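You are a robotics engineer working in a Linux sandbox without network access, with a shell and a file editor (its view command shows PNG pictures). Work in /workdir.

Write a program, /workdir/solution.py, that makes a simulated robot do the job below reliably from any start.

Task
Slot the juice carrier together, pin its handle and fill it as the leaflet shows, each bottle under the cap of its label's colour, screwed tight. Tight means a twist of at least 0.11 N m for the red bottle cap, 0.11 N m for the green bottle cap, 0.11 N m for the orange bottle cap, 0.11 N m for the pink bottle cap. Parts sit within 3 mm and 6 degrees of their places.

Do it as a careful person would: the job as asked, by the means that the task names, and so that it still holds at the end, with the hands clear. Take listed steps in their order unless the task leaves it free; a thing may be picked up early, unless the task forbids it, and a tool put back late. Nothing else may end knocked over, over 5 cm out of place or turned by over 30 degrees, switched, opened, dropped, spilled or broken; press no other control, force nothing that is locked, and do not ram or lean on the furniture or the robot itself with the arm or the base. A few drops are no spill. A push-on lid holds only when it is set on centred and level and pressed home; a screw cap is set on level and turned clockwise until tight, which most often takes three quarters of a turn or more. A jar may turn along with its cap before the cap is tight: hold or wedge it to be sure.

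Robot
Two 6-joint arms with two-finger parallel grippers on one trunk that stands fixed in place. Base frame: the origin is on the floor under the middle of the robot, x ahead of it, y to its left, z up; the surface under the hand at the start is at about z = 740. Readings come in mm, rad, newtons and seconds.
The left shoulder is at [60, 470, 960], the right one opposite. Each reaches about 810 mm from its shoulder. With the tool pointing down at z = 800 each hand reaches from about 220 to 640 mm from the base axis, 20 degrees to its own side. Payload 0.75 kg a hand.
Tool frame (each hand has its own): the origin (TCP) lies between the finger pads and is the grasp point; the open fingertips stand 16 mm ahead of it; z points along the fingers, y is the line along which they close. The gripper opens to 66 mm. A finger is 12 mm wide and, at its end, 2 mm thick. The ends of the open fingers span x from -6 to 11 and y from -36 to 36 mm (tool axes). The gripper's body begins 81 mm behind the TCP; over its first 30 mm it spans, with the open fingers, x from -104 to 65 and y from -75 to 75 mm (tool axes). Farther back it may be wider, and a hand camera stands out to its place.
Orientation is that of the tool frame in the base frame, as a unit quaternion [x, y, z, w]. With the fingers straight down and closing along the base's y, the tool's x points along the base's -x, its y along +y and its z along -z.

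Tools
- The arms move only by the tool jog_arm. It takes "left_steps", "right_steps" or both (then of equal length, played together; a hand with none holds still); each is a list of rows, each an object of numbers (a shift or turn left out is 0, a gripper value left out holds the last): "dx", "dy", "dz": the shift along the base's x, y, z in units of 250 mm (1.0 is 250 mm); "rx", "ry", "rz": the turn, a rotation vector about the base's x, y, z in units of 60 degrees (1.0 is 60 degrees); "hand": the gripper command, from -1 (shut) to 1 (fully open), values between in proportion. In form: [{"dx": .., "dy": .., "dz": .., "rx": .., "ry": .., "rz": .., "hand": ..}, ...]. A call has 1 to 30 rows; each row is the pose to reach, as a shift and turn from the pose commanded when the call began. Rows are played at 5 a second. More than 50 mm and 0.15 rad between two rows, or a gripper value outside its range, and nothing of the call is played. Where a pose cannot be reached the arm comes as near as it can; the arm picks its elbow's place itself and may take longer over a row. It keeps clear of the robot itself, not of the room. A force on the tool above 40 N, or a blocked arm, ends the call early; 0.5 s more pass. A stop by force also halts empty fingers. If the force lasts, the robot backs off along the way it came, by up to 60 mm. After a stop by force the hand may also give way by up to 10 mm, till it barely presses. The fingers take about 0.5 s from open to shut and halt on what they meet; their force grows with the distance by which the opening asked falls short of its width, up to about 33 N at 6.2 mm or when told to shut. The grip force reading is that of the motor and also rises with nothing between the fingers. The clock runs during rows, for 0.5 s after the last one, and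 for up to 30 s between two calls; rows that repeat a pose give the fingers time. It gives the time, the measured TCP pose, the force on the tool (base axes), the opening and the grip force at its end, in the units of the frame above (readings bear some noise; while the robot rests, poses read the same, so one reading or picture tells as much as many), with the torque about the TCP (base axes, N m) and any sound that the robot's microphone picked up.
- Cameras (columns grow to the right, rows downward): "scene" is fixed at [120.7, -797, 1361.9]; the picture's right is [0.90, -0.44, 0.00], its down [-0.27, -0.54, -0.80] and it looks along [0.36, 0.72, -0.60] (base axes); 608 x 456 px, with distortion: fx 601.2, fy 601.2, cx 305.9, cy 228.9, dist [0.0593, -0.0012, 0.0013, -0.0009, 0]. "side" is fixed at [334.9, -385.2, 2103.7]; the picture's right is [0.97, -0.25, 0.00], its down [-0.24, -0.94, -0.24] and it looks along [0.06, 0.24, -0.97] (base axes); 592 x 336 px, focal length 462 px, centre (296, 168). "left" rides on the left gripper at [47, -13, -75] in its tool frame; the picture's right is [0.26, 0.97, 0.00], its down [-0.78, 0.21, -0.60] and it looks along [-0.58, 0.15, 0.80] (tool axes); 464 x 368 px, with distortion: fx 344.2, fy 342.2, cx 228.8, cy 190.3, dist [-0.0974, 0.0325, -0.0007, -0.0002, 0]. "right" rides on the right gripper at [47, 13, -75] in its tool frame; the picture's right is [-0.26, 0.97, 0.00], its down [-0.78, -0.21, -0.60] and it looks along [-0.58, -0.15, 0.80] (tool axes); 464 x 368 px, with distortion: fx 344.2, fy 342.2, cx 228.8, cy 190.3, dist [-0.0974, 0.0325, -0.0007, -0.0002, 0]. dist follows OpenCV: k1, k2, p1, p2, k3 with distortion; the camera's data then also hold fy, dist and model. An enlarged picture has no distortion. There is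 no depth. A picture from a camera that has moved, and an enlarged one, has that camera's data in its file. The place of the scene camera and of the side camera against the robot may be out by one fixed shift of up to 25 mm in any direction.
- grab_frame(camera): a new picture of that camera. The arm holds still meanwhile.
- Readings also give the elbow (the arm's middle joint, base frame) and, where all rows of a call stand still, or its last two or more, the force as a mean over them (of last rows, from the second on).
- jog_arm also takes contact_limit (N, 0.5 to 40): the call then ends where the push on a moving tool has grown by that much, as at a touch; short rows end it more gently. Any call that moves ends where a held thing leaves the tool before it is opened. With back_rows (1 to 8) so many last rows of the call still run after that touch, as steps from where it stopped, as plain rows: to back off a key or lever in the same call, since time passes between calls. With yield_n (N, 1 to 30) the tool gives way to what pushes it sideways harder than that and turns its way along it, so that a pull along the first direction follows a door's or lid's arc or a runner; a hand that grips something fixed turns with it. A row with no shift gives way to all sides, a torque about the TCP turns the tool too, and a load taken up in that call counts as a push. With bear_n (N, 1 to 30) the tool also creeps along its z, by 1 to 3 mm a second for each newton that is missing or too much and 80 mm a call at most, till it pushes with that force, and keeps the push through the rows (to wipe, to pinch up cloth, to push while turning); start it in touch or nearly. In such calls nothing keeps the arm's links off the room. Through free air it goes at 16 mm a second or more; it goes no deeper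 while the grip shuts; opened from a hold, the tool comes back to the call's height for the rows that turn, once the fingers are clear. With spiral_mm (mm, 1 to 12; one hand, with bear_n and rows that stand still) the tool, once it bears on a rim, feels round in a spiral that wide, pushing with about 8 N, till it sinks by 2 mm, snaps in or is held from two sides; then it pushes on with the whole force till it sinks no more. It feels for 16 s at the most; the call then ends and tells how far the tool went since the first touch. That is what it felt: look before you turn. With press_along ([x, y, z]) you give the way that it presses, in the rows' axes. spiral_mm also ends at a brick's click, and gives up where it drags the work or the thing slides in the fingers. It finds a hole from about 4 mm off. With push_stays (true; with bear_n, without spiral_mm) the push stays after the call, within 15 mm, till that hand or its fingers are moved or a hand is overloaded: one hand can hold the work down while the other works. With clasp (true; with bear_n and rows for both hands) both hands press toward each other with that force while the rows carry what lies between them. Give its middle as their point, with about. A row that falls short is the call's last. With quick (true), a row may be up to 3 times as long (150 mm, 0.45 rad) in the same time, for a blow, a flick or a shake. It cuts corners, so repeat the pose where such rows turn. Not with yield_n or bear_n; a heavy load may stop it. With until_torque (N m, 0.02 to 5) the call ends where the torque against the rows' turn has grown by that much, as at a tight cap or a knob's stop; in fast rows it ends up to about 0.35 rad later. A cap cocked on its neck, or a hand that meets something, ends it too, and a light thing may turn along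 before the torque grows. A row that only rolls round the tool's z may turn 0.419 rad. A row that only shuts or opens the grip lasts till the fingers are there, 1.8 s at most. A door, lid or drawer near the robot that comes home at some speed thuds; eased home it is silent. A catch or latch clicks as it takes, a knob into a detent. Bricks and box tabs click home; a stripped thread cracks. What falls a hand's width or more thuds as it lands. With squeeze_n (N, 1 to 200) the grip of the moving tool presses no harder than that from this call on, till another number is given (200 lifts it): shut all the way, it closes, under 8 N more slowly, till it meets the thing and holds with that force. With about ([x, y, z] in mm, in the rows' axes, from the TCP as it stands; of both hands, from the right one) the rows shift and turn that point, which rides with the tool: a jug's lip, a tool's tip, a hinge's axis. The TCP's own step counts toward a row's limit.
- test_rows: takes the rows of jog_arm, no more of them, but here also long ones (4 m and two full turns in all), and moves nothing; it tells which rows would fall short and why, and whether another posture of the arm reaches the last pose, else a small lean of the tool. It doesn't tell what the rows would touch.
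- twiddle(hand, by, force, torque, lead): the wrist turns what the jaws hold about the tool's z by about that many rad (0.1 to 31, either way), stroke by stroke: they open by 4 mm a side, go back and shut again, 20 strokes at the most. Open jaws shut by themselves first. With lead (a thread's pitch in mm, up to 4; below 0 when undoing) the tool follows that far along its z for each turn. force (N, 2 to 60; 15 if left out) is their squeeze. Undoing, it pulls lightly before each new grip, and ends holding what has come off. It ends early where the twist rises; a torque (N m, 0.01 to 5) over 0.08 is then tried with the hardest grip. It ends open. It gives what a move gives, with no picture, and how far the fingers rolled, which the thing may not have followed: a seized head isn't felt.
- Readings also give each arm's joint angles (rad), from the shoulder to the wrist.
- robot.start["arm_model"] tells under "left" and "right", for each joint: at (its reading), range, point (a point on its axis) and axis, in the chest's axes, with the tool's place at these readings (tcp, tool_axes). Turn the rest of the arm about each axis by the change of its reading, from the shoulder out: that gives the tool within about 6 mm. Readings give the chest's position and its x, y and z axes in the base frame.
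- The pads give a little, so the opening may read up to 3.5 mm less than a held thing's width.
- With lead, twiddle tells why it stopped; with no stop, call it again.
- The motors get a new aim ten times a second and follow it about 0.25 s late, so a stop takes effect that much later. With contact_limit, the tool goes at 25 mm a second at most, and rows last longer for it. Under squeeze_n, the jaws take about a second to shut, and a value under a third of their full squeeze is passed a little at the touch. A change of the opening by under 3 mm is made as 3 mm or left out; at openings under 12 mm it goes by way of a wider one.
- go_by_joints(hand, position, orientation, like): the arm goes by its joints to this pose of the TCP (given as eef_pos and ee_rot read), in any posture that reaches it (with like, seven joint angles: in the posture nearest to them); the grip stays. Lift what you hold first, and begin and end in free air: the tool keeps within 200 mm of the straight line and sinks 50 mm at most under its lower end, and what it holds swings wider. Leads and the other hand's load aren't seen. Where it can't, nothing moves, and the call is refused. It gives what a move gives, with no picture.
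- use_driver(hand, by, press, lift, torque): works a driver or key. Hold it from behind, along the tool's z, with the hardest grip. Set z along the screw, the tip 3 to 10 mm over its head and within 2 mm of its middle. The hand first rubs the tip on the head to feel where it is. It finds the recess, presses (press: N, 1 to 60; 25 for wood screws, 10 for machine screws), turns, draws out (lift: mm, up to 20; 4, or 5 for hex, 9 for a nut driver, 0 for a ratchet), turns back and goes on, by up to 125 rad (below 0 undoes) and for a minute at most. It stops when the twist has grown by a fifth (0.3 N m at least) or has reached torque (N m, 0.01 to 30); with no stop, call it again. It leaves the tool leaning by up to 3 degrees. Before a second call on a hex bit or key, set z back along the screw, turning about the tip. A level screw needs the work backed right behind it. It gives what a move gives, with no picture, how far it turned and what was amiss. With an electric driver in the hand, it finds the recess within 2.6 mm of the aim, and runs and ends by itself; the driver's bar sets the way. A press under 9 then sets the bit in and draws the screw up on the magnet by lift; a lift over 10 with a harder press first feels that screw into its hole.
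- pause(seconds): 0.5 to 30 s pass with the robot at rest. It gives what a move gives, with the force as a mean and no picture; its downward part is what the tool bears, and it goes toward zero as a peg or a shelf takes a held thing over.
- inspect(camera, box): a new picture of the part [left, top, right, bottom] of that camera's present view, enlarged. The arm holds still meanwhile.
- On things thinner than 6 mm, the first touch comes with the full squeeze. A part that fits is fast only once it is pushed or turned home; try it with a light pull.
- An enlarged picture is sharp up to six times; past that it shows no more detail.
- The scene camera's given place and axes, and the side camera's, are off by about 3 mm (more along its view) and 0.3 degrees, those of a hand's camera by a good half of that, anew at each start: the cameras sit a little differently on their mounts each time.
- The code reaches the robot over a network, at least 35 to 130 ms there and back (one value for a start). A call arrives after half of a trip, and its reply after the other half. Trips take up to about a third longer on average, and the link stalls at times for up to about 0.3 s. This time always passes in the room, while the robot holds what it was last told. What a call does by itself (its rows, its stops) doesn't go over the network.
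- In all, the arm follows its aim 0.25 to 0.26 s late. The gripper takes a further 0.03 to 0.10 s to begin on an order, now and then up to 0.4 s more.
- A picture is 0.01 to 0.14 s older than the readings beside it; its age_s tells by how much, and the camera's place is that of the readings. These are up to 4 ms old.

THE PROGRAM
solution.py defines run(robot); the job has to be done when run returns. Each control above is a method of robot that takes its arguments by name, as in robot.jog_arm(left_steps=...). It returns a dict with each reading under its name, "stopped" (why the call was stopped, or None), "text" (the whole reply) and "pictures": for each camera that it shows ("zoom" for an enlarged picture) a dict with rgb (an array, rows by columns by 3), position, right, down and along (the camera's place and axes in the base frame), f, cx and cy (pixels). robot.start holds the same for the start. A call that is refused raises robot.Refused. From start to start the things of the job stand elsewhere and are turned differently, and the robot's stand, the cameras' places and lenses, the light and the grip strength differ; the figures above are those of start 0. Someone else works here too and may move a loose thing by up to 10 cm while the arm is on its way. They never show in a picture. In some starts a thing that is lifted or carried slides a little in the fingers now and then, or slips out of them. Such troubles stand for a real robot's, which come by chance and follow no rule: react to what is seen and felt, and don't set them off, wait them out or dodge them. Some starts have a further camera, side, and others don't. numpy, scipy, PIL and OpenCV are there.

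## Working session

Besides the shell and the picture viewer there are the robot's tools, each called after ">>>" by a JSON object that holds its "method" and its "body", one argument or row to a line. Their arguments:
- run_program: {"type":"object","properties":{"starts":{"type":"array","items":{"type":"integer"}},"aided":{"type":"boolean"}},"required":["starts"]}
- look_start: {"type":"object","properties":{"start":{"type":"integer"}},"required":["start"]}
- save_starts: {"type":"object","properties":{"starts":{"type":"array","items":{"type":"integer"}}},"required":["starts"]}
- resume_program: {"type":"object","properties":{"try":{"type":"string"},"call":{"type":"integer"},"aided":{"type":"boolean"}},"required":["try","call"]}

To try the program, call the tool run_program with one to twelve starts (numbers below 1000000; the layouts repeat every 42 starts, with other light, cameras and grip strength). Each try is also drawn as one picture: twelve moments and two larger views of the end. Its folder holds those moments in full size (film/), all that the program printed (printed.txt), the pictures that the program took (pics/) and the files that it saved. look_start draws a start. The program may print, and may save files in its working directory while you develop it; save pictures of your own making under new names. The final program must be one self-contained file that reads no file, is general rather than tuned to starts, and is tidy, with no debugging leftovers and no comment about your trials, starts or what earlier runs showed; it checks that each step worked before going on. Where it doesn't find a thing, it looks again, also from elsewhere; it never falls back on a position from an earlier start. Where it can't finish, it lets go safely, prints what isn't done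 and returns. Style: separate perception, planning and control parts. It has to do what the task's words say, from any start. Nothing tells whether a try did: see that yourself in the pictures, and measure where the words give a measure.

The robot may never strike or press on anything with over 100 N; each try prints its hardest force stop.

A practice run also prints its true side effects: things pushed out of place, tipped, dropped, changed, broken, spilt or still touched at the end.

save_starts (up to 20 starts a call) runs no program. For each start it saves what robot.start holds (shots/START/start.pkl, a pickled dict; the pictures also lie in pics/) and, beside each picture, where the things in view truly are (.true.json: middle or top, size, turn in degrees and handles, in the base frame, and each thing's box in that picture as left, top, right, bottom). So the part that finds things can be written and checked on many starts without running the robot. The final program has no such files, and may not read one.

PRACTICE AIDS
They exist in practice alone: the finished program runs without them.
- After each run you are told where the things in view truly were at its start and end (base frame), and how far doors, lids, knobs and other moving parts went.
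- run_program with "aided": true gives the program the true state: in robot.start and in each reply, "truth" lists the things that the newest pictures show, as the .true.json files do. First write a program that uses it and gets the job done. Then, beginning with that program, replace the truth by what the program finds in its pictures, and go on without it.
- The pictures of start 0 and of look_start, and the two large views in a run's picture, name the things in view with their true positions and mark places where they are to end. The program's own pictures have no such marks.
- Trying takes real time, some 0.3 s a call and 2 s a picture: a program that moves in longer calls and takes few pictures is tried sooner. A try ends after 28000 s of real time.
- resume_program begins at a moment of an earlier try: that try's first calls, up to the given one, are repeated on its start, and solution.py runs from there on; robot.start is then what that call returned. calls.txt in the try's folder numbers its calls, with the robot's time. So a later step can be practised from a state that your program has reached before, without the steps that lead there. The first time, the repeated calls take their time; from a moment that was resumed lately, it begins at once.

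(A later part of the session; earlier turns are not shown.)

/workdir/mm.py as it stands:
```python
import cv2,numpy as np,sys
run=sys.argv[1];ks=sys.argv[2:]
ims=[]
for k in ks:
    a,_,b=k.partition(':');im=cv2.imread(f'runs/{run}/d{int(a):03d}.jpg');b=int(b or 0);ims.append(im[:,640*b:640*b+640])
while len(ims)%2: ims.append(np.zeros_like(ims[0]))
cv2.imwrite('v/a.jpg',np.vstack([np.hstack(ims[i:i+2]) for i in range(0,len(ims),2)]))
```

```bash
cd /workdir && grep -n "colour\b" runs/045_start69/log.txt | grep -i -E "shows|pin" | head -30; grep -n -E "shows" runs/045_start*/log.txt | awk '{print $1,$2,$3,$4,$5,$6}' | sed 's/runs.045_//' | awk '$NF<0.6' | head -50
```

```text
164:#29 c309 sight pin right+scene m0.97/180 [1.0 -0.5 -0.1 | 0.1 -0.0 0.6] sd [0.3 0.1 0.8] colour 1.00
171:#31 c334 sight pin left+scene m0.98/178 [-0.8 0.5 -0.4 | 0.0 0.1 0.2] sd [0.5 0.1 0.8] colour 1.00
181:top colour pin 1.00 1.00
185:top colour pin 1.00 1.00
191:top colour pin 1.00 1.00
195:top colour pin 1.00 1.00
200:top colour pin 1.00 1.00
207:#40 c413 sight pin left+scene m0.97/181 [0.7 -0.4 -0.2 | -0.0 -0.0 -0.6] sd [0.3 0.1 0.8] colour 1.00
214:#42 c439 sight pin right+scene m0.95/189 [-1.1 0.4 -0.2 | -0.1 -0.1 0.1] sd [0.4 0.1 0.7] colour 1.00
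226:top colour pin 1.00
230:top colour pin 1.00
236:top colour pin 1.00
240:top colour pin 1.00
245:top colour pin 1.00
288:#59 c623 sight pink bottle left+scene m0.77/190 [1.2 0.5 -0.3 | 0.1 -0.2 0.0] sd [0.6 0.5 0.6] colour 0.78
300:top colour pink bottle 0.62 0.52
399:top colour pink bottle 0.81 0.86
402:#90 c999 sight pink cap left+scene m0.98/95 [0.2 -0.1 -0.1 | 0.1 -0.0 0.0] sd [0.2 0.6 0.5] colour 0.99
420:top colour pink cap 1.00 1.00
425:top colour pink cap 1.00 1.00
429:top colour pink cap 1.00 1.00
434:#100 c1157 sight pink cap left+scene m0.92/131 [-0.4 -0.2 0.5 | 1.0 -2.3 -0.0] sd [0.4 0.2 0.6] colour 1
437:#101 c1168 sight pink cap left+scene m0.93/109 [-1.4 0.1 0.1 | -0.4 1.2 0.0] sd [0.4 0.2 0.5] colour 1
440:#102 c1178 sight pink cap left+scene m0.92/116 [0.0 -0.8 0.2 | -0.5 1.1 0.0] sd [0.4 0.2 0.5] colour 1
443:#103 c1187 sight pink cap left+scene m0.90/117 [-0.1 -0.8 0.2 | -0.3 1.3 -0.0] sd [0.4 0.2 0.5] colour 1
559:top colour pink cap 1.00 1.00
565:top colour pink cap 1.00 1.00
593:top colour pin 1.00 0.89
597:top colour pin 1.00 0.54
602:top colour pin 1.00 1.00
```

```bash
cd /workdir && sed -n 588,660p runs/045_start69/log.txt | cut -c1-220; grep -h "top colour" runs/04[45]_start*/log.txt | python3 -c "
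import sys,collections
d=collections.defaultdict(list)
for l in sys.stdin:
    w=l.split()[2:];v=[float(x) for x in w if x[0].isdigit()];n=' '.join(x for x in w if not x[0].isdigit())
    d[n].append(max(v) if v else -1)
for k,v in d.items(): print(k,len(v),sorted(v)[:8])"
```

```text
cap at [-0.8  0.6 -0.1] 0.15 strokes right 2.71 22.00 35.00
  TRUE view | off [-0.6 -1.4] byaw 98.00 0 cap z 848.00 0 yaw 27.00 rel -71.00
AUDIT cross boa [-0.2 -0.4  1. ] y0 t0 | cross boa [0. 0. 1.] y0 t0 | cross boa [0.2 0.4 1. ] y0 t0 | side boar [ 0.4 -0.2  1. ] y0 t0 | side boar [-0.4  0.2  1. ] y0 t0 | handle bo [0. 0. 1.] y0 t0 | locking p [ 0.3 -1.
== step 29 setting the pins right call 1697 t 2492.6 real 2680 peak MB 382 now 328 cpu 155
#143 c1701 seat pin left+scene m0.98/122 [0.2 -0.4 1.0 | 9.6 -0.6 -0.3] sd [0.1 0.2 0.2] m0.96/1148 [0.2 0.9 1.2 | 0.0 -0.2 -0.2] sd [0.2 0.1 0.2]
top colour pin 1.00 0.89
MISFIT pin [-1.5 -0.3 -1.0 | 11.7 -1.4 0.5]
reach (1.68 left 0)
#144 c1706 seat pin left+scene m0.98/122 [-0.9 -0.8 0.4 | 3.1 -0.8 0.3] sd [0.1 0.2 0.2] m0.93/749 [0.9 -0.6 0.2 | 0.2 -0.1 0.1] sd [0.1 0.2 0.2]
top colour pin 1.00 0.54
roll [-1.5 -0.2 -0.7 | 15.0 -2.0 0.6]
close_in miss [ 0.8 -0.9 -1.2]
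width 14.90
#145 c1721 seat pin left+scene m0.93/107 [-1.8 -0.0 0.0 | 4.3 -1.1 0.0] sd [0.2 0.1 0.2] m0.94/752 [-0.3 -0.5 0.2 | 0.1 0.6 -0.2] sd [0.1 0.2 0.2]
top colour pin 1.00 1.00
MISFIT pin [-1.5 -0.1 -1.0 | 3.8 -1.0 0.2]
#146 c1725 seat pin right m0.93/70 [0.9 -1.0 0.5 | -17.6 -0.7 0.2] sd [0.2 0.3 0.2] m0.97/489 [0.8 0.5 0.5 | -0.0 -0.1 0.4] sd [0.3 0.1 0.2]
top colour pin 0.10
#147 c1727 seat pin right m0.92/71 [-0.0 -0.1 0.6 | -19.3 0.0 -0.4] sd [0.2 0.3 0.2] m0.96/483 [0.1 -0.1 0.6 | -0.0 -0.2 -0.0] sd [0.3 0.1 0.2]
top colour pin 0.02
TROUBLE 0 Missing('the pin is not where it should be') 1727 (look) (seating)
match 0.82
#148 c1732 relocate floor scene+scene m0.00/0 [-4.4 2.1 0.0 | 0.0 0.0 -0.3] sd [0. 0. 0.]
sure 0.22
#149 c1734 relocate pin scene+scene
sure 0.00
#150 c1736 relocate pin left
sure 0.00
#151 c1739 relocate pin right
sure 0.00
#152 c1742 relocate pin left
sure 0.00
#153 c1745 relocate pin right
sure 0.00
#154 c1754 relocate pin left+left+left
sure 0.00
#155 c1765 relocate pin right+right+right
#156 c1769 seat pin left+scene m0.98/123 [-1.2 -3.0 1.5 | -3.5 -0.3 -0.0] sd [0.1 0.2 0.2] m0.94/1162 [2.8 -1.2 1.4 | -0.0 0.2 0.0] sd [0.2 0.1 0.2]
top colour pin 1.00 1.00
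MISFIT pin [-1.5 -0.3 -1.4 | 0.1 -1.4 0.2]
#157 c1772 seat pin right m0.86/72 [4.1 -0.5 0.3 | 27.9 0.1 0.2] sd [0.3 0.2 0.3] m0.96/485 [0.5 -0.7 0.4 | 0.2 0.2 0.1] sd [0.2 0.2 0.2]
top colour pin 0.98
MISFIT pin [-8.3 0.1 0.1 | 46.7 0.2 0.0]
reach (1.37 right 0)
#158 c1775 seat pin right m0.99/69 [6.4 -0.4 1.4 | 24.6 0.0 0.2] sd [0.1 0.2 0.3] m0.90/548 [1.3 -0.0 0.7 | -0.0 -0.0 -0.1] sd [0.2 0.1 0.1]
top colour pin 1.00
span 44.46
close_in miss [ 0.1  0.8 -0.1]
squeezed 36.10 3.70 [ 1.3 -1.7  8.7]
#159 c1791 seat pin right m0.96/55 [-4.7 0.9 -0.4 | -27.7 -0.4 -1.0] sd [0.2 0.2 0.2] m0.92/462 [-0.9 -1.7 0.5 | -0.0 0.1 -1.1] sd [0.2 0.1 0.2]
top colour pin 0.34
MISFIT pin [-1.4 -0.3 -0.4 | -8.9 -0.3 0.0]
reach (1.88 right 0)
#160 c1794 seat pin right m0.90/69 [0.2 0.2 0.7 | -4.5 0.4 -0.1] sd [0.2 0.2 0.3] m0.97/171 [-0.3 -0.0 1.2 | 0.1 0.3 -0.2] sd [0.1 0.4 0.4]
top colour pin 0.50
roll [-0.8 -0.2 -0.5 | -13.7 0.1 0.1]
close_in miss [0.2 0.1 0.6]
width 14.90
#161 c1807 seat pin right m0.94/68 [-0.9 1.4 0.1 | -0.3 -0.2 -0.3] sd [0.2 0.1 0.3] m0.98/157 [-0.5 0.6 -0.8 | -0.0 -0.7 -0.1] sd [0.2 0.5 0.4]
top colour pin 1.00
MISFIT pin [-1.3 0.4 -0.0 | 0.4 -0.2 -0.1]
#162 c1811 seat pin left+scene m0.95/126 [-0.6 0.2 0.4 | 11.7 -0.2 0.1] sd [0.1 0.2 0.2] m0.95/1355 [-0.5 0.1 0.4 | -0.0 -0.2 0.4] sd [0.1 0.1 0.2]
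top colour pin 1.00 1.00
MISFIT pin [-1.7 -0.6 -1.1 | 11.9 -1.6 0.0]
reach (1.68 left 0)
#163 c1816 seat pin left+scene m0.99/124 [0.2 -0.9 -0.9 | 3.1 -0.8 0.4] sd [0.2 0.2 0.2] m0.95/744 [0.9 0.6 -1.1 | 0.1 -0.2 0.2] sd [0.1 0.2 0.2]
top colour pin 0.97 0.54
roll [-1.7 -0.4 -0.7 | 15.2 -2.3 0.2]
close_in miss [0.1 0.1 0.3]
width 14.90
#164 c1831 seat pin left+scene m0.97/123 [-0.1 1.0 -0.5 | -0.0 -0.7 -1.0] sd [0.2 0.1 0.2] m0.93/777 [-0.5 -0.2 0.3 | 0.1 0.3 -0.9] sd [0.1 0.2 0.3]
top colour pin 1.00 1.00
MISFIT pin [-1.2 0.3 -1.3 | -0.3 -0.6 -0.1]
 1 [0.5]
pin 142 [0.02, 0.1, 0.34, 0.5, 0.68, 0.72, 0.75, 0.96]
orange bottle 14 [0.63, 0.68, 0.7, 0.75, 0.78, 0.81, 0.83, 0.84]
pink bottle 14 [0.5, 0.58, 0.62, 0.68, 0.72, 0.79, 0.8, 0.84]
red bottle 14 [0.48, 0.49, 0.51, 0.52, 0.54, 0.55, 0.57, 0.57]
green bottle 14 [0.33, 0.62, 0.66, 0.69, 0.69, 0.71, 0.73, 0.81]
orange cap 47 [0.97, 1.0, 1.0, 1.0, 1.0, 1.0, 1.0, 1.0]
pink cap 44 [1.0, 1.0, 1.0, 1.0, 1.0, 1.0, 1.0, 1.0]
red cap 43 [1.0, 1.0, 1.0, 1.0, 1.0, 1.0, 1.0, 1.0]
green cap 50 [1.0, 1.0, 1.0, 1.0, 1.0, 1.0, 1.0, 1.0]
```

```bash
cd /workdir && python mm.py 045_start69 146 147 157 159 160 161
```

```text
(no output)
```

View /workdir/v/a.jpg

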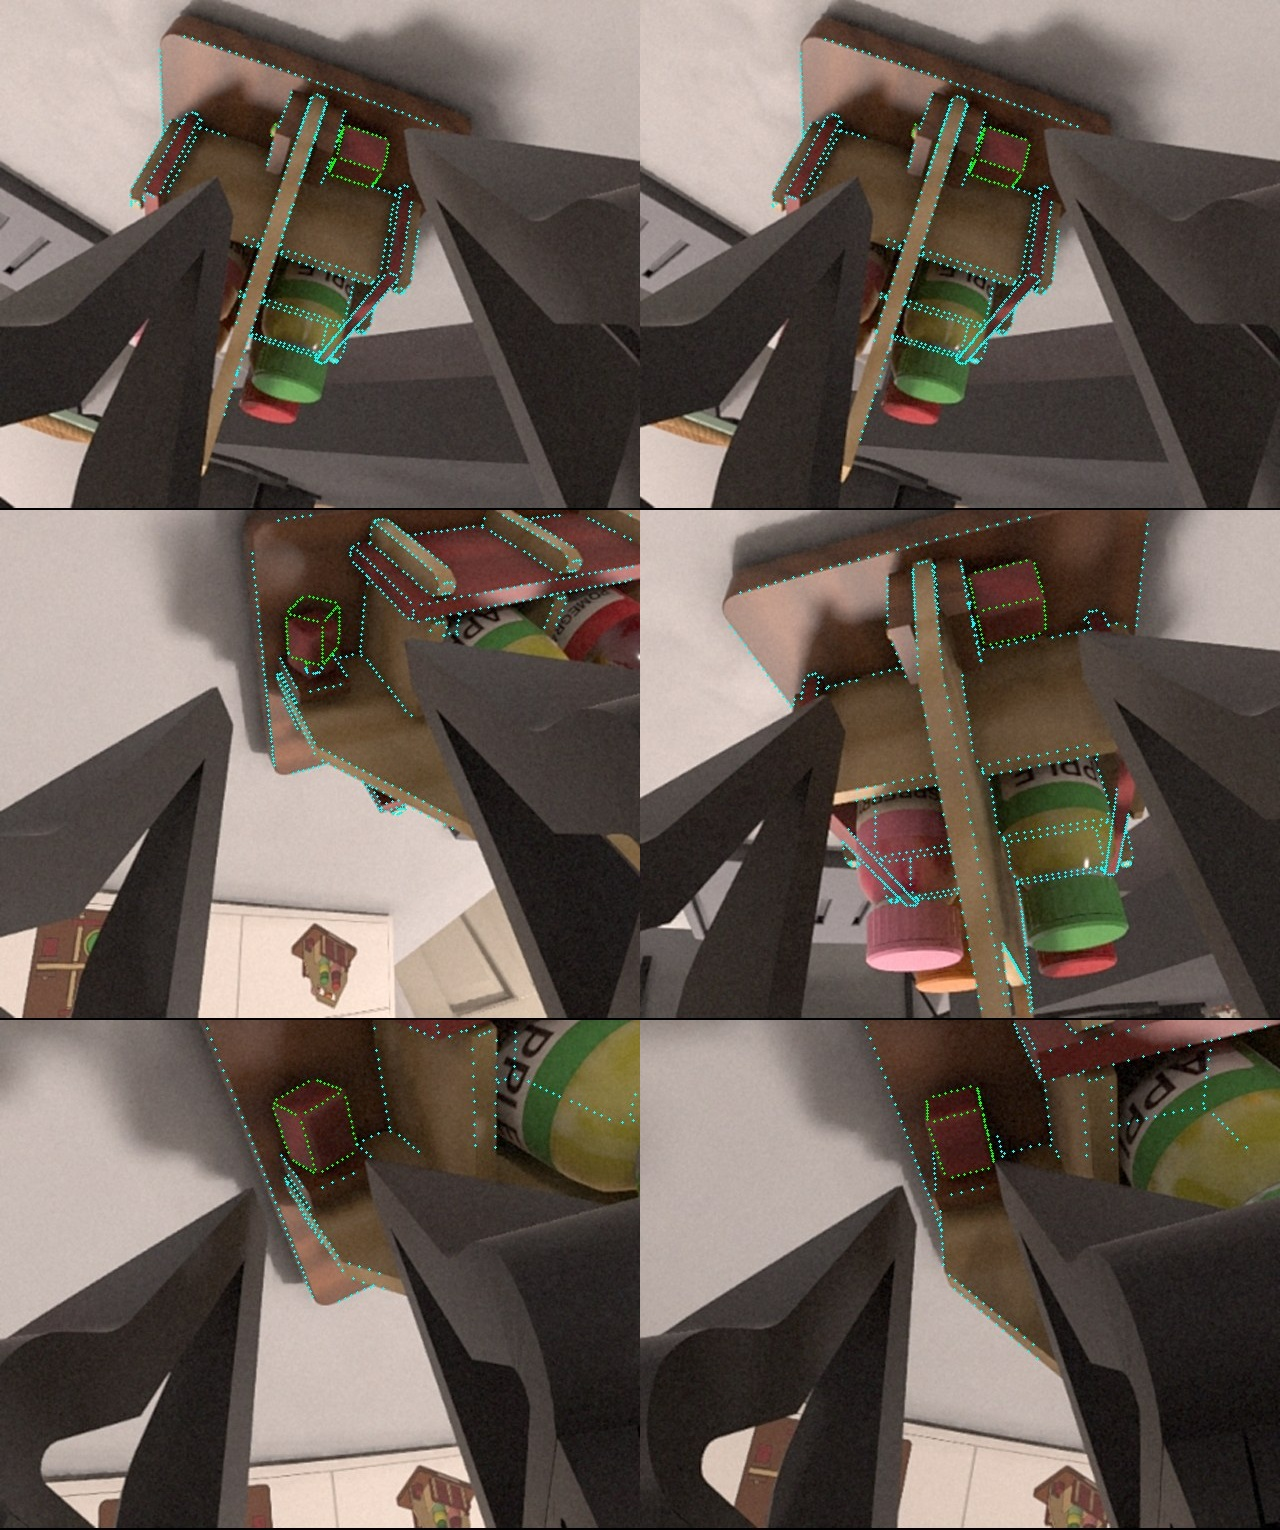

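```bash
cd /workdir && cat src/e_plan.py | sed -n 1,420p
```

```text
from d_find import *
# ======================================================================== planning

PAD = 2.0               # tool x of the middle of the finger pads
TIP = 16.0              # tool z of the fingertips
APPROACH = 45.0         # length of the last straight stretch to a grasp
ROOM = 5.0              # what the hand keeps between itself and loose things
BLOCKED = 4.0           # cost of having to move a loose thing out of the way
FOREARM = 38.0          # radius of the forearm
THICKNESS = {'cross': 6, 'side': 6, 'handle': 6, 'pin': 16, 'bottle': 26, 'cap': 30}


class Scene:
    """What stands on the table, as last seen."""

    def __init__(self, things, front, left):
        self.things, self.front, self.left = things, front, left
        # Only as far as the things of the job stand is the table known to be bare.
        self.right = min(thing.T[1, 3] for thing in things if thing.kind not in ('stranger', 'leaflet')) - 20
        self.carrier = things[0]
        self.cargo, self.pinned = [], []

    def only(self, things):
        """The same table with other things on it."""
        scene = copy.copy(self)
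        scene.things = things
        return scene

    def on_table(self, area):
        """The part of an area that is on the table."""
        return np.clip(area[0], self.front - 20, None), np.clip(area[1], self.right - 100, self.left)

    def all(self, *kinds):
        return [thing for thing in self.things if thing.kind in kinds]

    def fixed(self, but=()):
        return solids([thing for thing in self.things if not thing.loose], but)

    def loose(self, but=()):
        return [thing for thing in self.things if thing.loose and thing not in but]

    def solids(self, but=()):
        return solids(self.things, but)

    def screens(self, but=()):
        """The solids that hide what is behind them."""
        return solids(self.things, list(but) + self.all('stand'))

    def move_carrier(self, T):
        for thing in self.cargo:
            thing.T = T @ inv(self.carrier.T) @ thing.T
        self.carrier.T = T

    def move(self, thing, T):
        if thing is self.carrier:
            self.move_carrier(T)
        thing.T = T

    def load(self, thing):
        """Notes that a thing is now in the carrier and goes where that goes."""
        thing.loose = False
        self.cargo.append(thing)

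    def unload(self, thing):
        thing.loose = thing.kind in LOOSE
        self.cargo = [other for other in self.cargo if other is not thing]

    def build_in(self, thing, place):
        """Makes a thing that is home a part of the carrier."""
        self.things.remove(thing)
        self.cargo.remove(thing)
        self.carrier.shape = self.carrier.shape.plus(thing.shape, place)

    def pins_left(self):
        return [pin for pin in self.all('pin') if pin not in self.pinned]

    def first(self, kind, colour=None):
        return next(thing for thing in self.things if (thing.kind, thing.colour) == (kind, colour))


def clearance(parts, poses, obstacles, enough=20.0):
    """Least distance from obstacles of solids that ride at each of the poses, up to enough."""
    shape, poses = poses.shape[:-2], poses.reshape(-1, 4, 4)
    R, p = poses[:, :3, :3], poses[:, :3, 3]
    least = np.full(len(poses), float(enough))
    for part in parts:
        centres = R @ part.centre + p
        for obstacle in obstacles:
            near = np.flatnonzero((obstacle.distance(centres) < part.radius + enough) & (least > -3))
            if not len(near):
                continue
            normals = obstacle.planes[:, :3] @ R[near]
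            offsets = (p[near] @ obstacle.planes[:, :3].T + obstacle.planes[:, 3])[..., None]
            close = (normals @ part.corners.T + offsets).min(2).max(1) < least[near]
            near, normals, offsets = near[close], normals[close], offsets[close]
            edges = (normals @ part.points.T + offsets).max(1).min(1) - part.growth
            corners = part.distance((obstacle.corners - p[near, None]) @ R[near]).min(1) - obstacle.growth
            least[near] = np.minimum(least[near], np.minimum(edges, corners))
    return least.reshape(shape)


def height_of(parts, poses):
    """How far the lowest corner of the solids is above the table."""
    return np.min([(poses[..., 2, :3] @ part.corners.T).min(-1) - part.growth for part in parts], 0) \
        + poses[..., 2, 3] - TABLE


def risk(chain, poses, width, fixed, loose):
    """Cost of having the gripper at each pose: strain, narrow gaps, and loose things in the way."""
    parts = gripper(width)
    cost = np.where(height_of(parts, poses) > 1, chain.strain(poses), np.inf)
    ok = np.isfinite(cost)
    room, elbow_room = clearance(parts, poses[ok], fixed, 12), clearance(parts, poses[ok], loose, 15)
    forearm = chain.forearm(poses[ok])
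    low = forearm[..., 2].min(0) < TABLE + DECK + HANDLE_TOP + FOREARM + 10
    for hull in fixed if low.any() else []:
        room[low] = np.minimum(room[low], hull.distance(forearm[:, low]).min(0) - FOREARM)
    cost[ok] += np.where(room > -1, 2 * np.exp(-room / 2.5), np.inf)
    cost[ok] += BLOCKED * np.exp((ROOM - elbow_room).clip(None, 0) / 2.5)
    return cost


def in_the_way(sweeps, things):
    """The things that the hand comes too near to; a sweep is an opening of the fingers and a row of tool poses."""
    return [thing for thing in things
            if any(clearance(gripper(width), poses, thing.hulls(), ROOM).min() < ROOM for width, poses in sweeps)]


def swept_by(sweeps):
    return [hull.moved(T) for width, poses in sweeps for hull in gripper(width) for T in poses[::max(2, len(poses) // 4)]]


def grip_at(point, tilt, flip, beyond, azimuth=0.0):
    """Tool pose, in a thing's frame, with the pads on a point and the fingertips somewhat beyond it."""
    return shift(point) @ pointing(azimuth, tilt * DEG, flip * np.pi) @ shift(-PAD, 0, beyond - TIP)


def grips(kind, far=True):
    """The ways to hold a kind of thing, and their costs; the far ones only serve to bring it nearer.

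    The fingers close along the thing's y.  A pin whose head cannot be reached so is taken by its shaft or its ends.
    """
    points, tilts, beyond = {
        'cross': ([(s, 0, WALL - 9) for s in (-26, 26)], (0, 10, 20, 30, 40), 9),
        'side': ([(s, 0, WALL - 7) for s in (-32, -25, -18)], (0, 15, 25, 30, 35, 40), 7),
        'handle': ([(s, 0, HANDLE_TOP - 9) for s in (-22, 0)], (0, 15, 30, 45), 12),
        'pin': ([(0, 0, 2)], (-30, -15, 0, 15, 30), 5),
        'bottle': ([(0, 0, BOTTLE_TOP - 7)], (0, 12, 20, 28, 36, 45), 6),
        'cap': ([(0, 0, 10)], (0, 12, 20, 28, 36), 5)}[kind]
    options = [(*option, beyond, 0, 0) for option in itertools.product(points, tilts, (0, 1))]
    steep = {'pin': (-50, -45, -40, 40, 45, 50), 'bottle': (55, 60, 68, 76), 'cap': (41, 46, 50)}.get(kind, ())
    options += [(points[0], tilt, 0, beyond, 0, 0) for tilt in steep if far]
    if kind == 'pin':
        options += [((PIN_SHAFT, 0, .5), tilt, 0, 3.5, 0, 1) for tilt in steep[:3]]
        options += [((PIN_SHAFT / 2, 0, 1), tilt, 0, 3.5, way * np.pi / 2, 1.2)
                    for way in (-1, 1) for tilt in (28, *steep[3:])]
    return (np.array([grip_at(*option[:-1]) for option in options]),
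            np.array([(tilt / 42) ** 2 + (point[0] / 70) ** 2 + .15 * flip + extra
                      for point, tilt, flip, *_, extra in options]))


def pads_of(grips):
    """Where the pads bear on a thing."""
    return (grips @ [PAD, 0, TIP - 4, 1])[..., :3]


def span_of(kind, grip):
    """How far apart a thing keeps the fingers in a grip."""
    if kind == 'pin' and abs(grip[0, 1]) > .7:
        return PIN_HEAD + PIN_SHAFT
    return 6 if kind == 'pin' and pads_of(grip)[0] > PIN_SHAFT / 2 + 4 else THICKNESS[kind]


def likenesses(kind):
    """The turns about its upright axis that leave a thing the same."""
    count = 16 if kind in ROUND else 1 if kind == 'pin' else 2
    return np.array([spin(Z * 2 * np.pi * k / count) for k in range(count)])


class Berth:
    """Where a thing is to go and the way there.

    Stations are (distance, pose of the thing against its goal), from the goal outward.
    The thing may be let go at the first few of them.  Nearer than the mouth, it may touch;
    nearer than the throat, its own notches begin to take hold.
    Where not every grip will do, the holds are those that will, and their costs.
    """

    def __init__(self, goals, stations, stops=1, mouth=0.0, throat=0.0, costs=0.0, holds=None):
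        self.goals, self.costs = np.reshape(goals, (-1, 4, 4)), np.ravel(costs)
        self.distances, self.offsets = np.array([d for d, _ in stations]), np.array([T for _, T in stations])
        self.stops, self.mouth, self.throat, self.holds = stops, mouth, throat, holds

    @staticmethod
    def from_above(goals, heights, **options):
        return Berth(goals, [(height, shift(0, 0, height)) for height in heights], **options)

    def offset(self, distance):
        k = np.clip(np.searchsorted(self.distances, distance) - 1, 0, len(self.distances) - 2)
        near, far = self.distances[k:k + 2]
        return between(self.offsets[k], self.offsets[k + 1], (distance - near) / (far - near))


def berth_for(kind, host, place):
    """The berth of a part at its place in the carrier, or of a cap on its bottle; these keep off the handle."""
    goal = host @ place
    if kind == 'pin':
        goal = goal @ shift(-PIN_SHORT, 0, 0) @ rolled(place, PIN_ROLL)
        stations = [(distance, shift(-distance, 0, 0)) for distance in (0, 7, 14, 23)]
        return Berth(goal, stations, mouth=PIN_SHAFT - PIN_SHORT, holds=(PIN_GRIP[None], np.zeros(1)))
    mouth = 8 if kind in ('cross', 'cap') else WALL
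    if kind in ROUND:
        stations = [(height, shift(0, 0, height)) for height in (0, mouth / 2, mouth, mouth + 8)]
        stations.append((mouth + 20, shift(-12, 0, mouth + 20)))
        return Berth(goal, stations, mouth=mouth, holds=grips(kind, far=False))
    heights = {'side': (0, 6, 12, 17, 30, 45)}.get(kind, (0, mouth / 2, mouth)) + (mouth + 13,)
    return Berth.from_above(goal, heights, stops=4 if kind == 'side' else 1, mouth=mouth, throat=31 * (kind != 'cross'))


Transfer = collections.namedtuple('Transfer', 'cost side grip likeness opening lean goal turn short sweeps')


def approaches(kind, span):
    """Openings of the fingers round a thing, leans of the hand, and their costs.

    A lean, which is a rotation vector, keeps the hand off the thing's neighbours or lets it reach farther.
    """
    plain = [(span + play, np.zeros(3), cost) for play, cost in ((16, 0), (10, .15), (6, .4))]
    leans = {('side', 6): [(12, 6 * X, .7)],
             ('pin', 16): [(28, 12 * X, .8), (28, 24 * X, 1.4), (32, 15 * Z, .7), (34, 28 * Z, 1.2), (34, 36 * Z, 2.2)],
             ('pin', 6): [(20, 15 * Z, .7), (24, 30 * Z, 1.2), (28, 42 * Z, 1.8)],
             ('pin', PIN_HEAD + PIN_SHAFT): [(span + 14, 9 * Z, .9)],
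             ('bottle', span): [(span + 12, 8 * Z, .3)], ('cap', span): [(span + 12, 8 * Z, .3)]}.get((kind, span), [])
    return plain + [(width, way * lean * DEG, cost) for width, lean, cost in leans for way in (-1, 1)]


def leant(kind, grips, lean):
    """Grips with the hand leant about the upper edge of a side board, or about the spot where it takes a thing."""
    pivots = pads_of(grips) * X * (kind == 'pin') + Z * (WALL - 10) * (kind == 'side')
    grips = spin(lean) @ grips
    grips[..., :3, 3] += pivots - pivots @ rot(lean).T + Z * 7 * abs(lean[0]) * (kind == 'pin')
    return grips


def pick_path(tools):
    return np.array([tools @ shift(0, 0, -back) for back in (0, 15, 30, APPROACH)] + [shift(0, 0, 25) @ tools])


def pick_costs(scene, chain, thing, holds):
    """For each likeness of a thing and each grip: the cost of taking it, and the approach for that."""
    frames, chain = (thing.T @ likenesses(thing.kind))[:, None], chain.stretched() if thing.loose else chain
    fixed, loose = scene.fixed([thing]), solids(scene.loose([thing]))
    spans = np.array([span_of(thing.kind, hold) for hold in holds])
    least, ways = np.zeros((len(frames), len(holds))), np.zeros((len(frames), len(holds)), int)
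    for span in set(spans):
        costs = [risk(chain, pick_path(frames @ leant(thing.kind, holds[spans == span], lean)), width, fixed, loose)
                 .max(0) + extra for width, lean, extra in approaches(thing.kind, span)]
        least[:, spans == span], ways[:, spans == span] = np.min(costs, 0), np.argmin(costs, 0)
    return least, ways


def ease(scene, chains, thing):
    """The least cost of taking a thing."""
    holds, costs = grips(thing.kind)
    return min((pick_costs(scene, chain, thing, holds)[0] + costs).min() for chain in chains.values())


def plan_transfer(scene, chains, thing, berth, held=None):
    """The best way to take a thing to a berth in one grip, which may be one that holds it already; or None."""
    holds, hold_costs = berth.holds or grips(thing.kind) if held is None else (held[None], np.zeros(1))
    turns = likenesses(thing.kind)
    stations = (berth.goals[:, None] @ berth.offsets[:, None, None] @ turns).reshape(len(berth.offsets), -1, 4, 4)
    goal_costs = np.repeat(berth.costs + np.zeros(len(berth.goals)), len(turns))
    fixed, loose = scene.fixed([thing]), scene.loose([thing])
    best = None
    for side, chain in chains.items():
        picks, ways = pick_costs(scene, chain, thing, holds) if held is None else np.zeros((2, 1, 1), int)
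        for g in np.argsort(picks.min(0) + hold_costs):
            k = picks[:, g].argmin()
            if not picks[k, g] + hold_costs[g] < (best.cost if best else np.inf):
                break
            path, span = stations @ holds[g], span_of(thing.kind, holds[g])
            carrying, release = risk(chain, path, span, fixed, solids(loose)), span + 6
            costs = np.maximum(np.maximum.accumulate(carrying[::-1])[::-1][:berth.stops],
                               risk(chain, pick_path(path[:berth.stops])[:3], release, fixed, solids(loose)).max(0))
            costs = costs + .05 * berth.distances[:berth.stops, None] + goal_costs
            stop, j = np.unravel_index(costs.argmin(), costs.shape)
            cost = picks[k, g] + hold_costs[g] + costs[stop, j]
            if cost < (best.cost if best else np.inf):
                opening, lean, _ = approaches(thing.kind, span)[ways[k, g]]
                tool = thing.T @ turns[k] @ leant(thing.kind, holds[g], lean)
                sweeps = [(opening, pick_path(tool)), (release, path[stop:, j]), (release, pick_path(path[stop, j]))]
                best = Transfer(cost, side, holds[g], turns[k], opening, lean, berth.goals[j // len(turns)],
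                                turns[j % len(turns)], berth.distances[stop], sweeps)
    return best


def free_places(scene, thing, keep_out, sweeps):
    """Places (x, y, yaw) on bare parts of the table for a loose thing, its poses there, and the room to spare."""
    is_pin = thing.kind == 'pin'
    yaws = np.arange(12 if is_pin else 1) * 30 * DEG
    places = grid((scene.front + 40, 700), (scene.right, scene.left - 45), 14, yaws)
    poses = np.array([flat(*place, TABLE + 8 * is_pin) for place in places])
    middles = (poses @ [12 * is_pin, 0, 0, 1])[:, :3] * [1, 1, 0]
    room = np.full(len(places), np.inf)
    for hulls, spare in [(keep_out, 10)] + [(other.hulls(), 18) for other in scene.things if other is not thing]:
        for hull in hulls:
            tall = 18 * (hull.corners[:, 2].max() > TABLE + 45) + 10 * (thing.kind == 'bottle')
            for z in (10, 45):
                room = np.minimum(room, hull.distance(middles + (TABLE + z) * Z) - 20 - spare - tall)
    for hull in swept_by(sweeps):
        for z in np.arange(10, thing.shape.corners[:, 2].max() + 15, 20):
            room = np.minimum(room, hull.distance(middles + (TABLE + z) * Z) - 38)
    return places[room > 0], poses[room > 0], room[room > 0]


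def plan_parking(scene, chains, thing, takers, keep_out=(), sweeps=(), grip=None, count=10):
    """A berth on bare parts of the table from where one of the takers can fetch a thing with ease."""
    places, poses, room = free_places(scene, thing, keep_out, sweeps)
    (holds, hold_costs), turns = grips(thing.kind), likenesses(thing.kind)[::2]
    fixed, loose, width = scene.fixed([thing]), solids(scene.loose([thing])), THICKNESS[thing.kind] + 10
    fetches = poses[:, None] @ turns @ (holds[4] if grip is None else grip)
    taking = np.min([chains[side].strain(fetches).min(1) for side in takers], 0)
    brink = np.minimum(places[:, 0] - scene.front, scene.left - places[:, 1]) - 40
    costs = taking + np.exp(-room / 20) + np.linalg.norm(poses[:, :3, 3] - thing.T[:3, 3], axis=1) / 600
    costs += (1.2 if thing.kind == 'bottle' else .5) * np.exp(-brink / 30)
    rows = np.flatnonzero(np.isfinite(costs))
    giving = []
    for chain in chains.values():
        picks = pick_costs(scene, chain, thing, holds)[0].min(0) + hold_costs
        for g in np.flatnonzero(np.isfinite(picks)):
            giving += [(chain, hold, picks[g], picks[g] + chain.strain(poses[rows] @ hold)) for hold in turns @ holds[g]]
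    if not giving or not len(rows):
        return None
    guesses = np.array([guess for *_, guess in giving])
    order = np.argsort(costs[rows] + guesses.min(0))[:400]
    rows, choices = rows[order], guesses.argmin(0)[order]
    costs = costs[rows] - taking[rows]
    costs += np.min([risk(chains[side], fetches[rows], width, fixed + list(keep_out), loose).min(1) for side in takers], 0)
    for choice in set(choices):
        chain, hold, pick, _ = giving[choice]
        path = pick_path(poses[rows[choices == choice]] @ hold)
        costs[choices == choice] += pick + risk(chain, path, width, fixed, loose).max(0)
    found = peaks(places[rows], 1 / costs, 0, 20, count)
    goals = [flat(*place, poses[0, 2, 3]) for place, _ in found]
    return goals and Berth.from_above(goals, (0, 15, 35), costs=[.5 / score for _, score in found])


Reach = collections.namedtuple('Reach', 'cost side choice sweeps')


def plan_reach(scene, chains, paths, widths, costs, but=()):
    """The best of several ways, each a row of tool poses with the fingers that wide, and its arm; or None."""
    fixed, loose, best = scene.fixed(but), scene.loose(but), None
    for side, chain in chains.items():
        totals = costs + np.max([risk(chain, paths[:, k], width, fixed, solids(loose))
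                                 for k, width in enumerate(widths)], 0)
        if totals.min() < (best.cost if best else np.inf):
            best = Reach(totals.min(), side, totals.argmin(), [(max(widths), paths[totals.argmin()])])
    return best


def tap_paths(board):
    """Ways to bring the shut fingertips down on the higher end of a board."""
    x = 26 * np.sign(board.T[2, 0] + 1e-9) * (board.kind == 'cross' or abs(board.T[2, 0]) > DEG)
    top = apply(board.T, [x, 0, HANDLE_TOP if board.kind == 'handle' else WALL])
    options = list(itertools.product((-1, 1), (0, 15, 30), (0, 1)))
    tools = np.array([grip_at(top, tilt, flip, 0, yaw_of(board.T) + way * np.pi / 2) for way, tilt, flip in options])
    return (np.array([[shift(0, 0, height) @ tool for height in (40, 15, 0)] for tool in tools]),
            np.array([(tilt / 25) ** 2 for _, tilt, _ in options]))


# ------------------------------------------------------------------------ pins

PIN_SHORT = 13.0        # how far a pin still sticks out when the hand lets it go
PIN_CAUGHT = 5.0        # how much more of it may do so if the handle holds it up
PIN_ROLL = 19 * DEG     # the roll that keeps the fingers clear of the boards meanwhile
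PIN_GRIP = grip_at((-2, 0, 3), 10, 0, 5)
PIN_SPAN = 2 * FORK_Y + PIN_HEAD        # over the fork and the head of a pin that is home
SQUEEZES = [(20, 0), (30, 0), (42, 0), (30, 1), (42, 1)]       # tilt and flip of the tool


def rolled(place, angle):
    """A roll of a pin that leans the hand on it away from the middle of the carrier."""
    return spin(X * np.sign(place[0, 3]) * angle)


def squeezing(place, choice, middle, above):
    """Tool pose against the carrier with the fingers astride fork and pin, their tips above its axis."""
    tilt, flip = SQUEEZES[choice]
    return grip_at((place[0, 3], middle, PIN_Z), tilt, flip, -above, np.pi * (place[0, 3] > 0))


def squeeze_paths(place):
    """Ways to squeeze a pin home, against the carrier: paths, widths and costs."""
    paths = [[squeezing(place, choice, middle, above) for middle, above in ((-18, APPROACH), (-18, 20), (-18, 0), (-10, 4))]
             for choice in range(len(SQUEEZES))]
    return np.array(paths), (66, 66, 66, 52), np.array([(tilt / 45) ** 2 + .15 * flip for tilt, flip in SQUEEZES])


def square_paths(place):
    """The way to roll a pin that is home by its head, against the carrier: paths, widths and costs."""
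    path = [place @ rolled(place, roll) @ grip_at((-2, 0, 5), 10, 0, 4.3) @ shift(0, 0, -back)
            for roll, back in ((PIN_ROLL, APPROACH), (PIN_ROLL, 15), (PIN_ROLL, 0), (2 * DEG, 0), (2 * DEG, 20))]
    return np.array([path]), (24, 24, 24, 17, 17), np.zeros(1)


# ------------------------------------------------------------------------ caps

Stroke = collections.namedtuple('Stroke', 'cost side rim top start sweep')
CAP_SET = BOTTLE_TOP - 8        # height of a cap's rim above its bottle's foot when it is set on
CAP_DOWN = BOTTLE_TOP - 10.5    # and when it is screwed down
THREAD = 2.75 / (2 * np.pi)     # mm that it sinks per rad
RIM_OPENING, TOP_OPENING = 37.0, 22.0


def rim_grip(tilt, flip):
    return grip_at((0, 0, 8), tilt, flip, 8)
```

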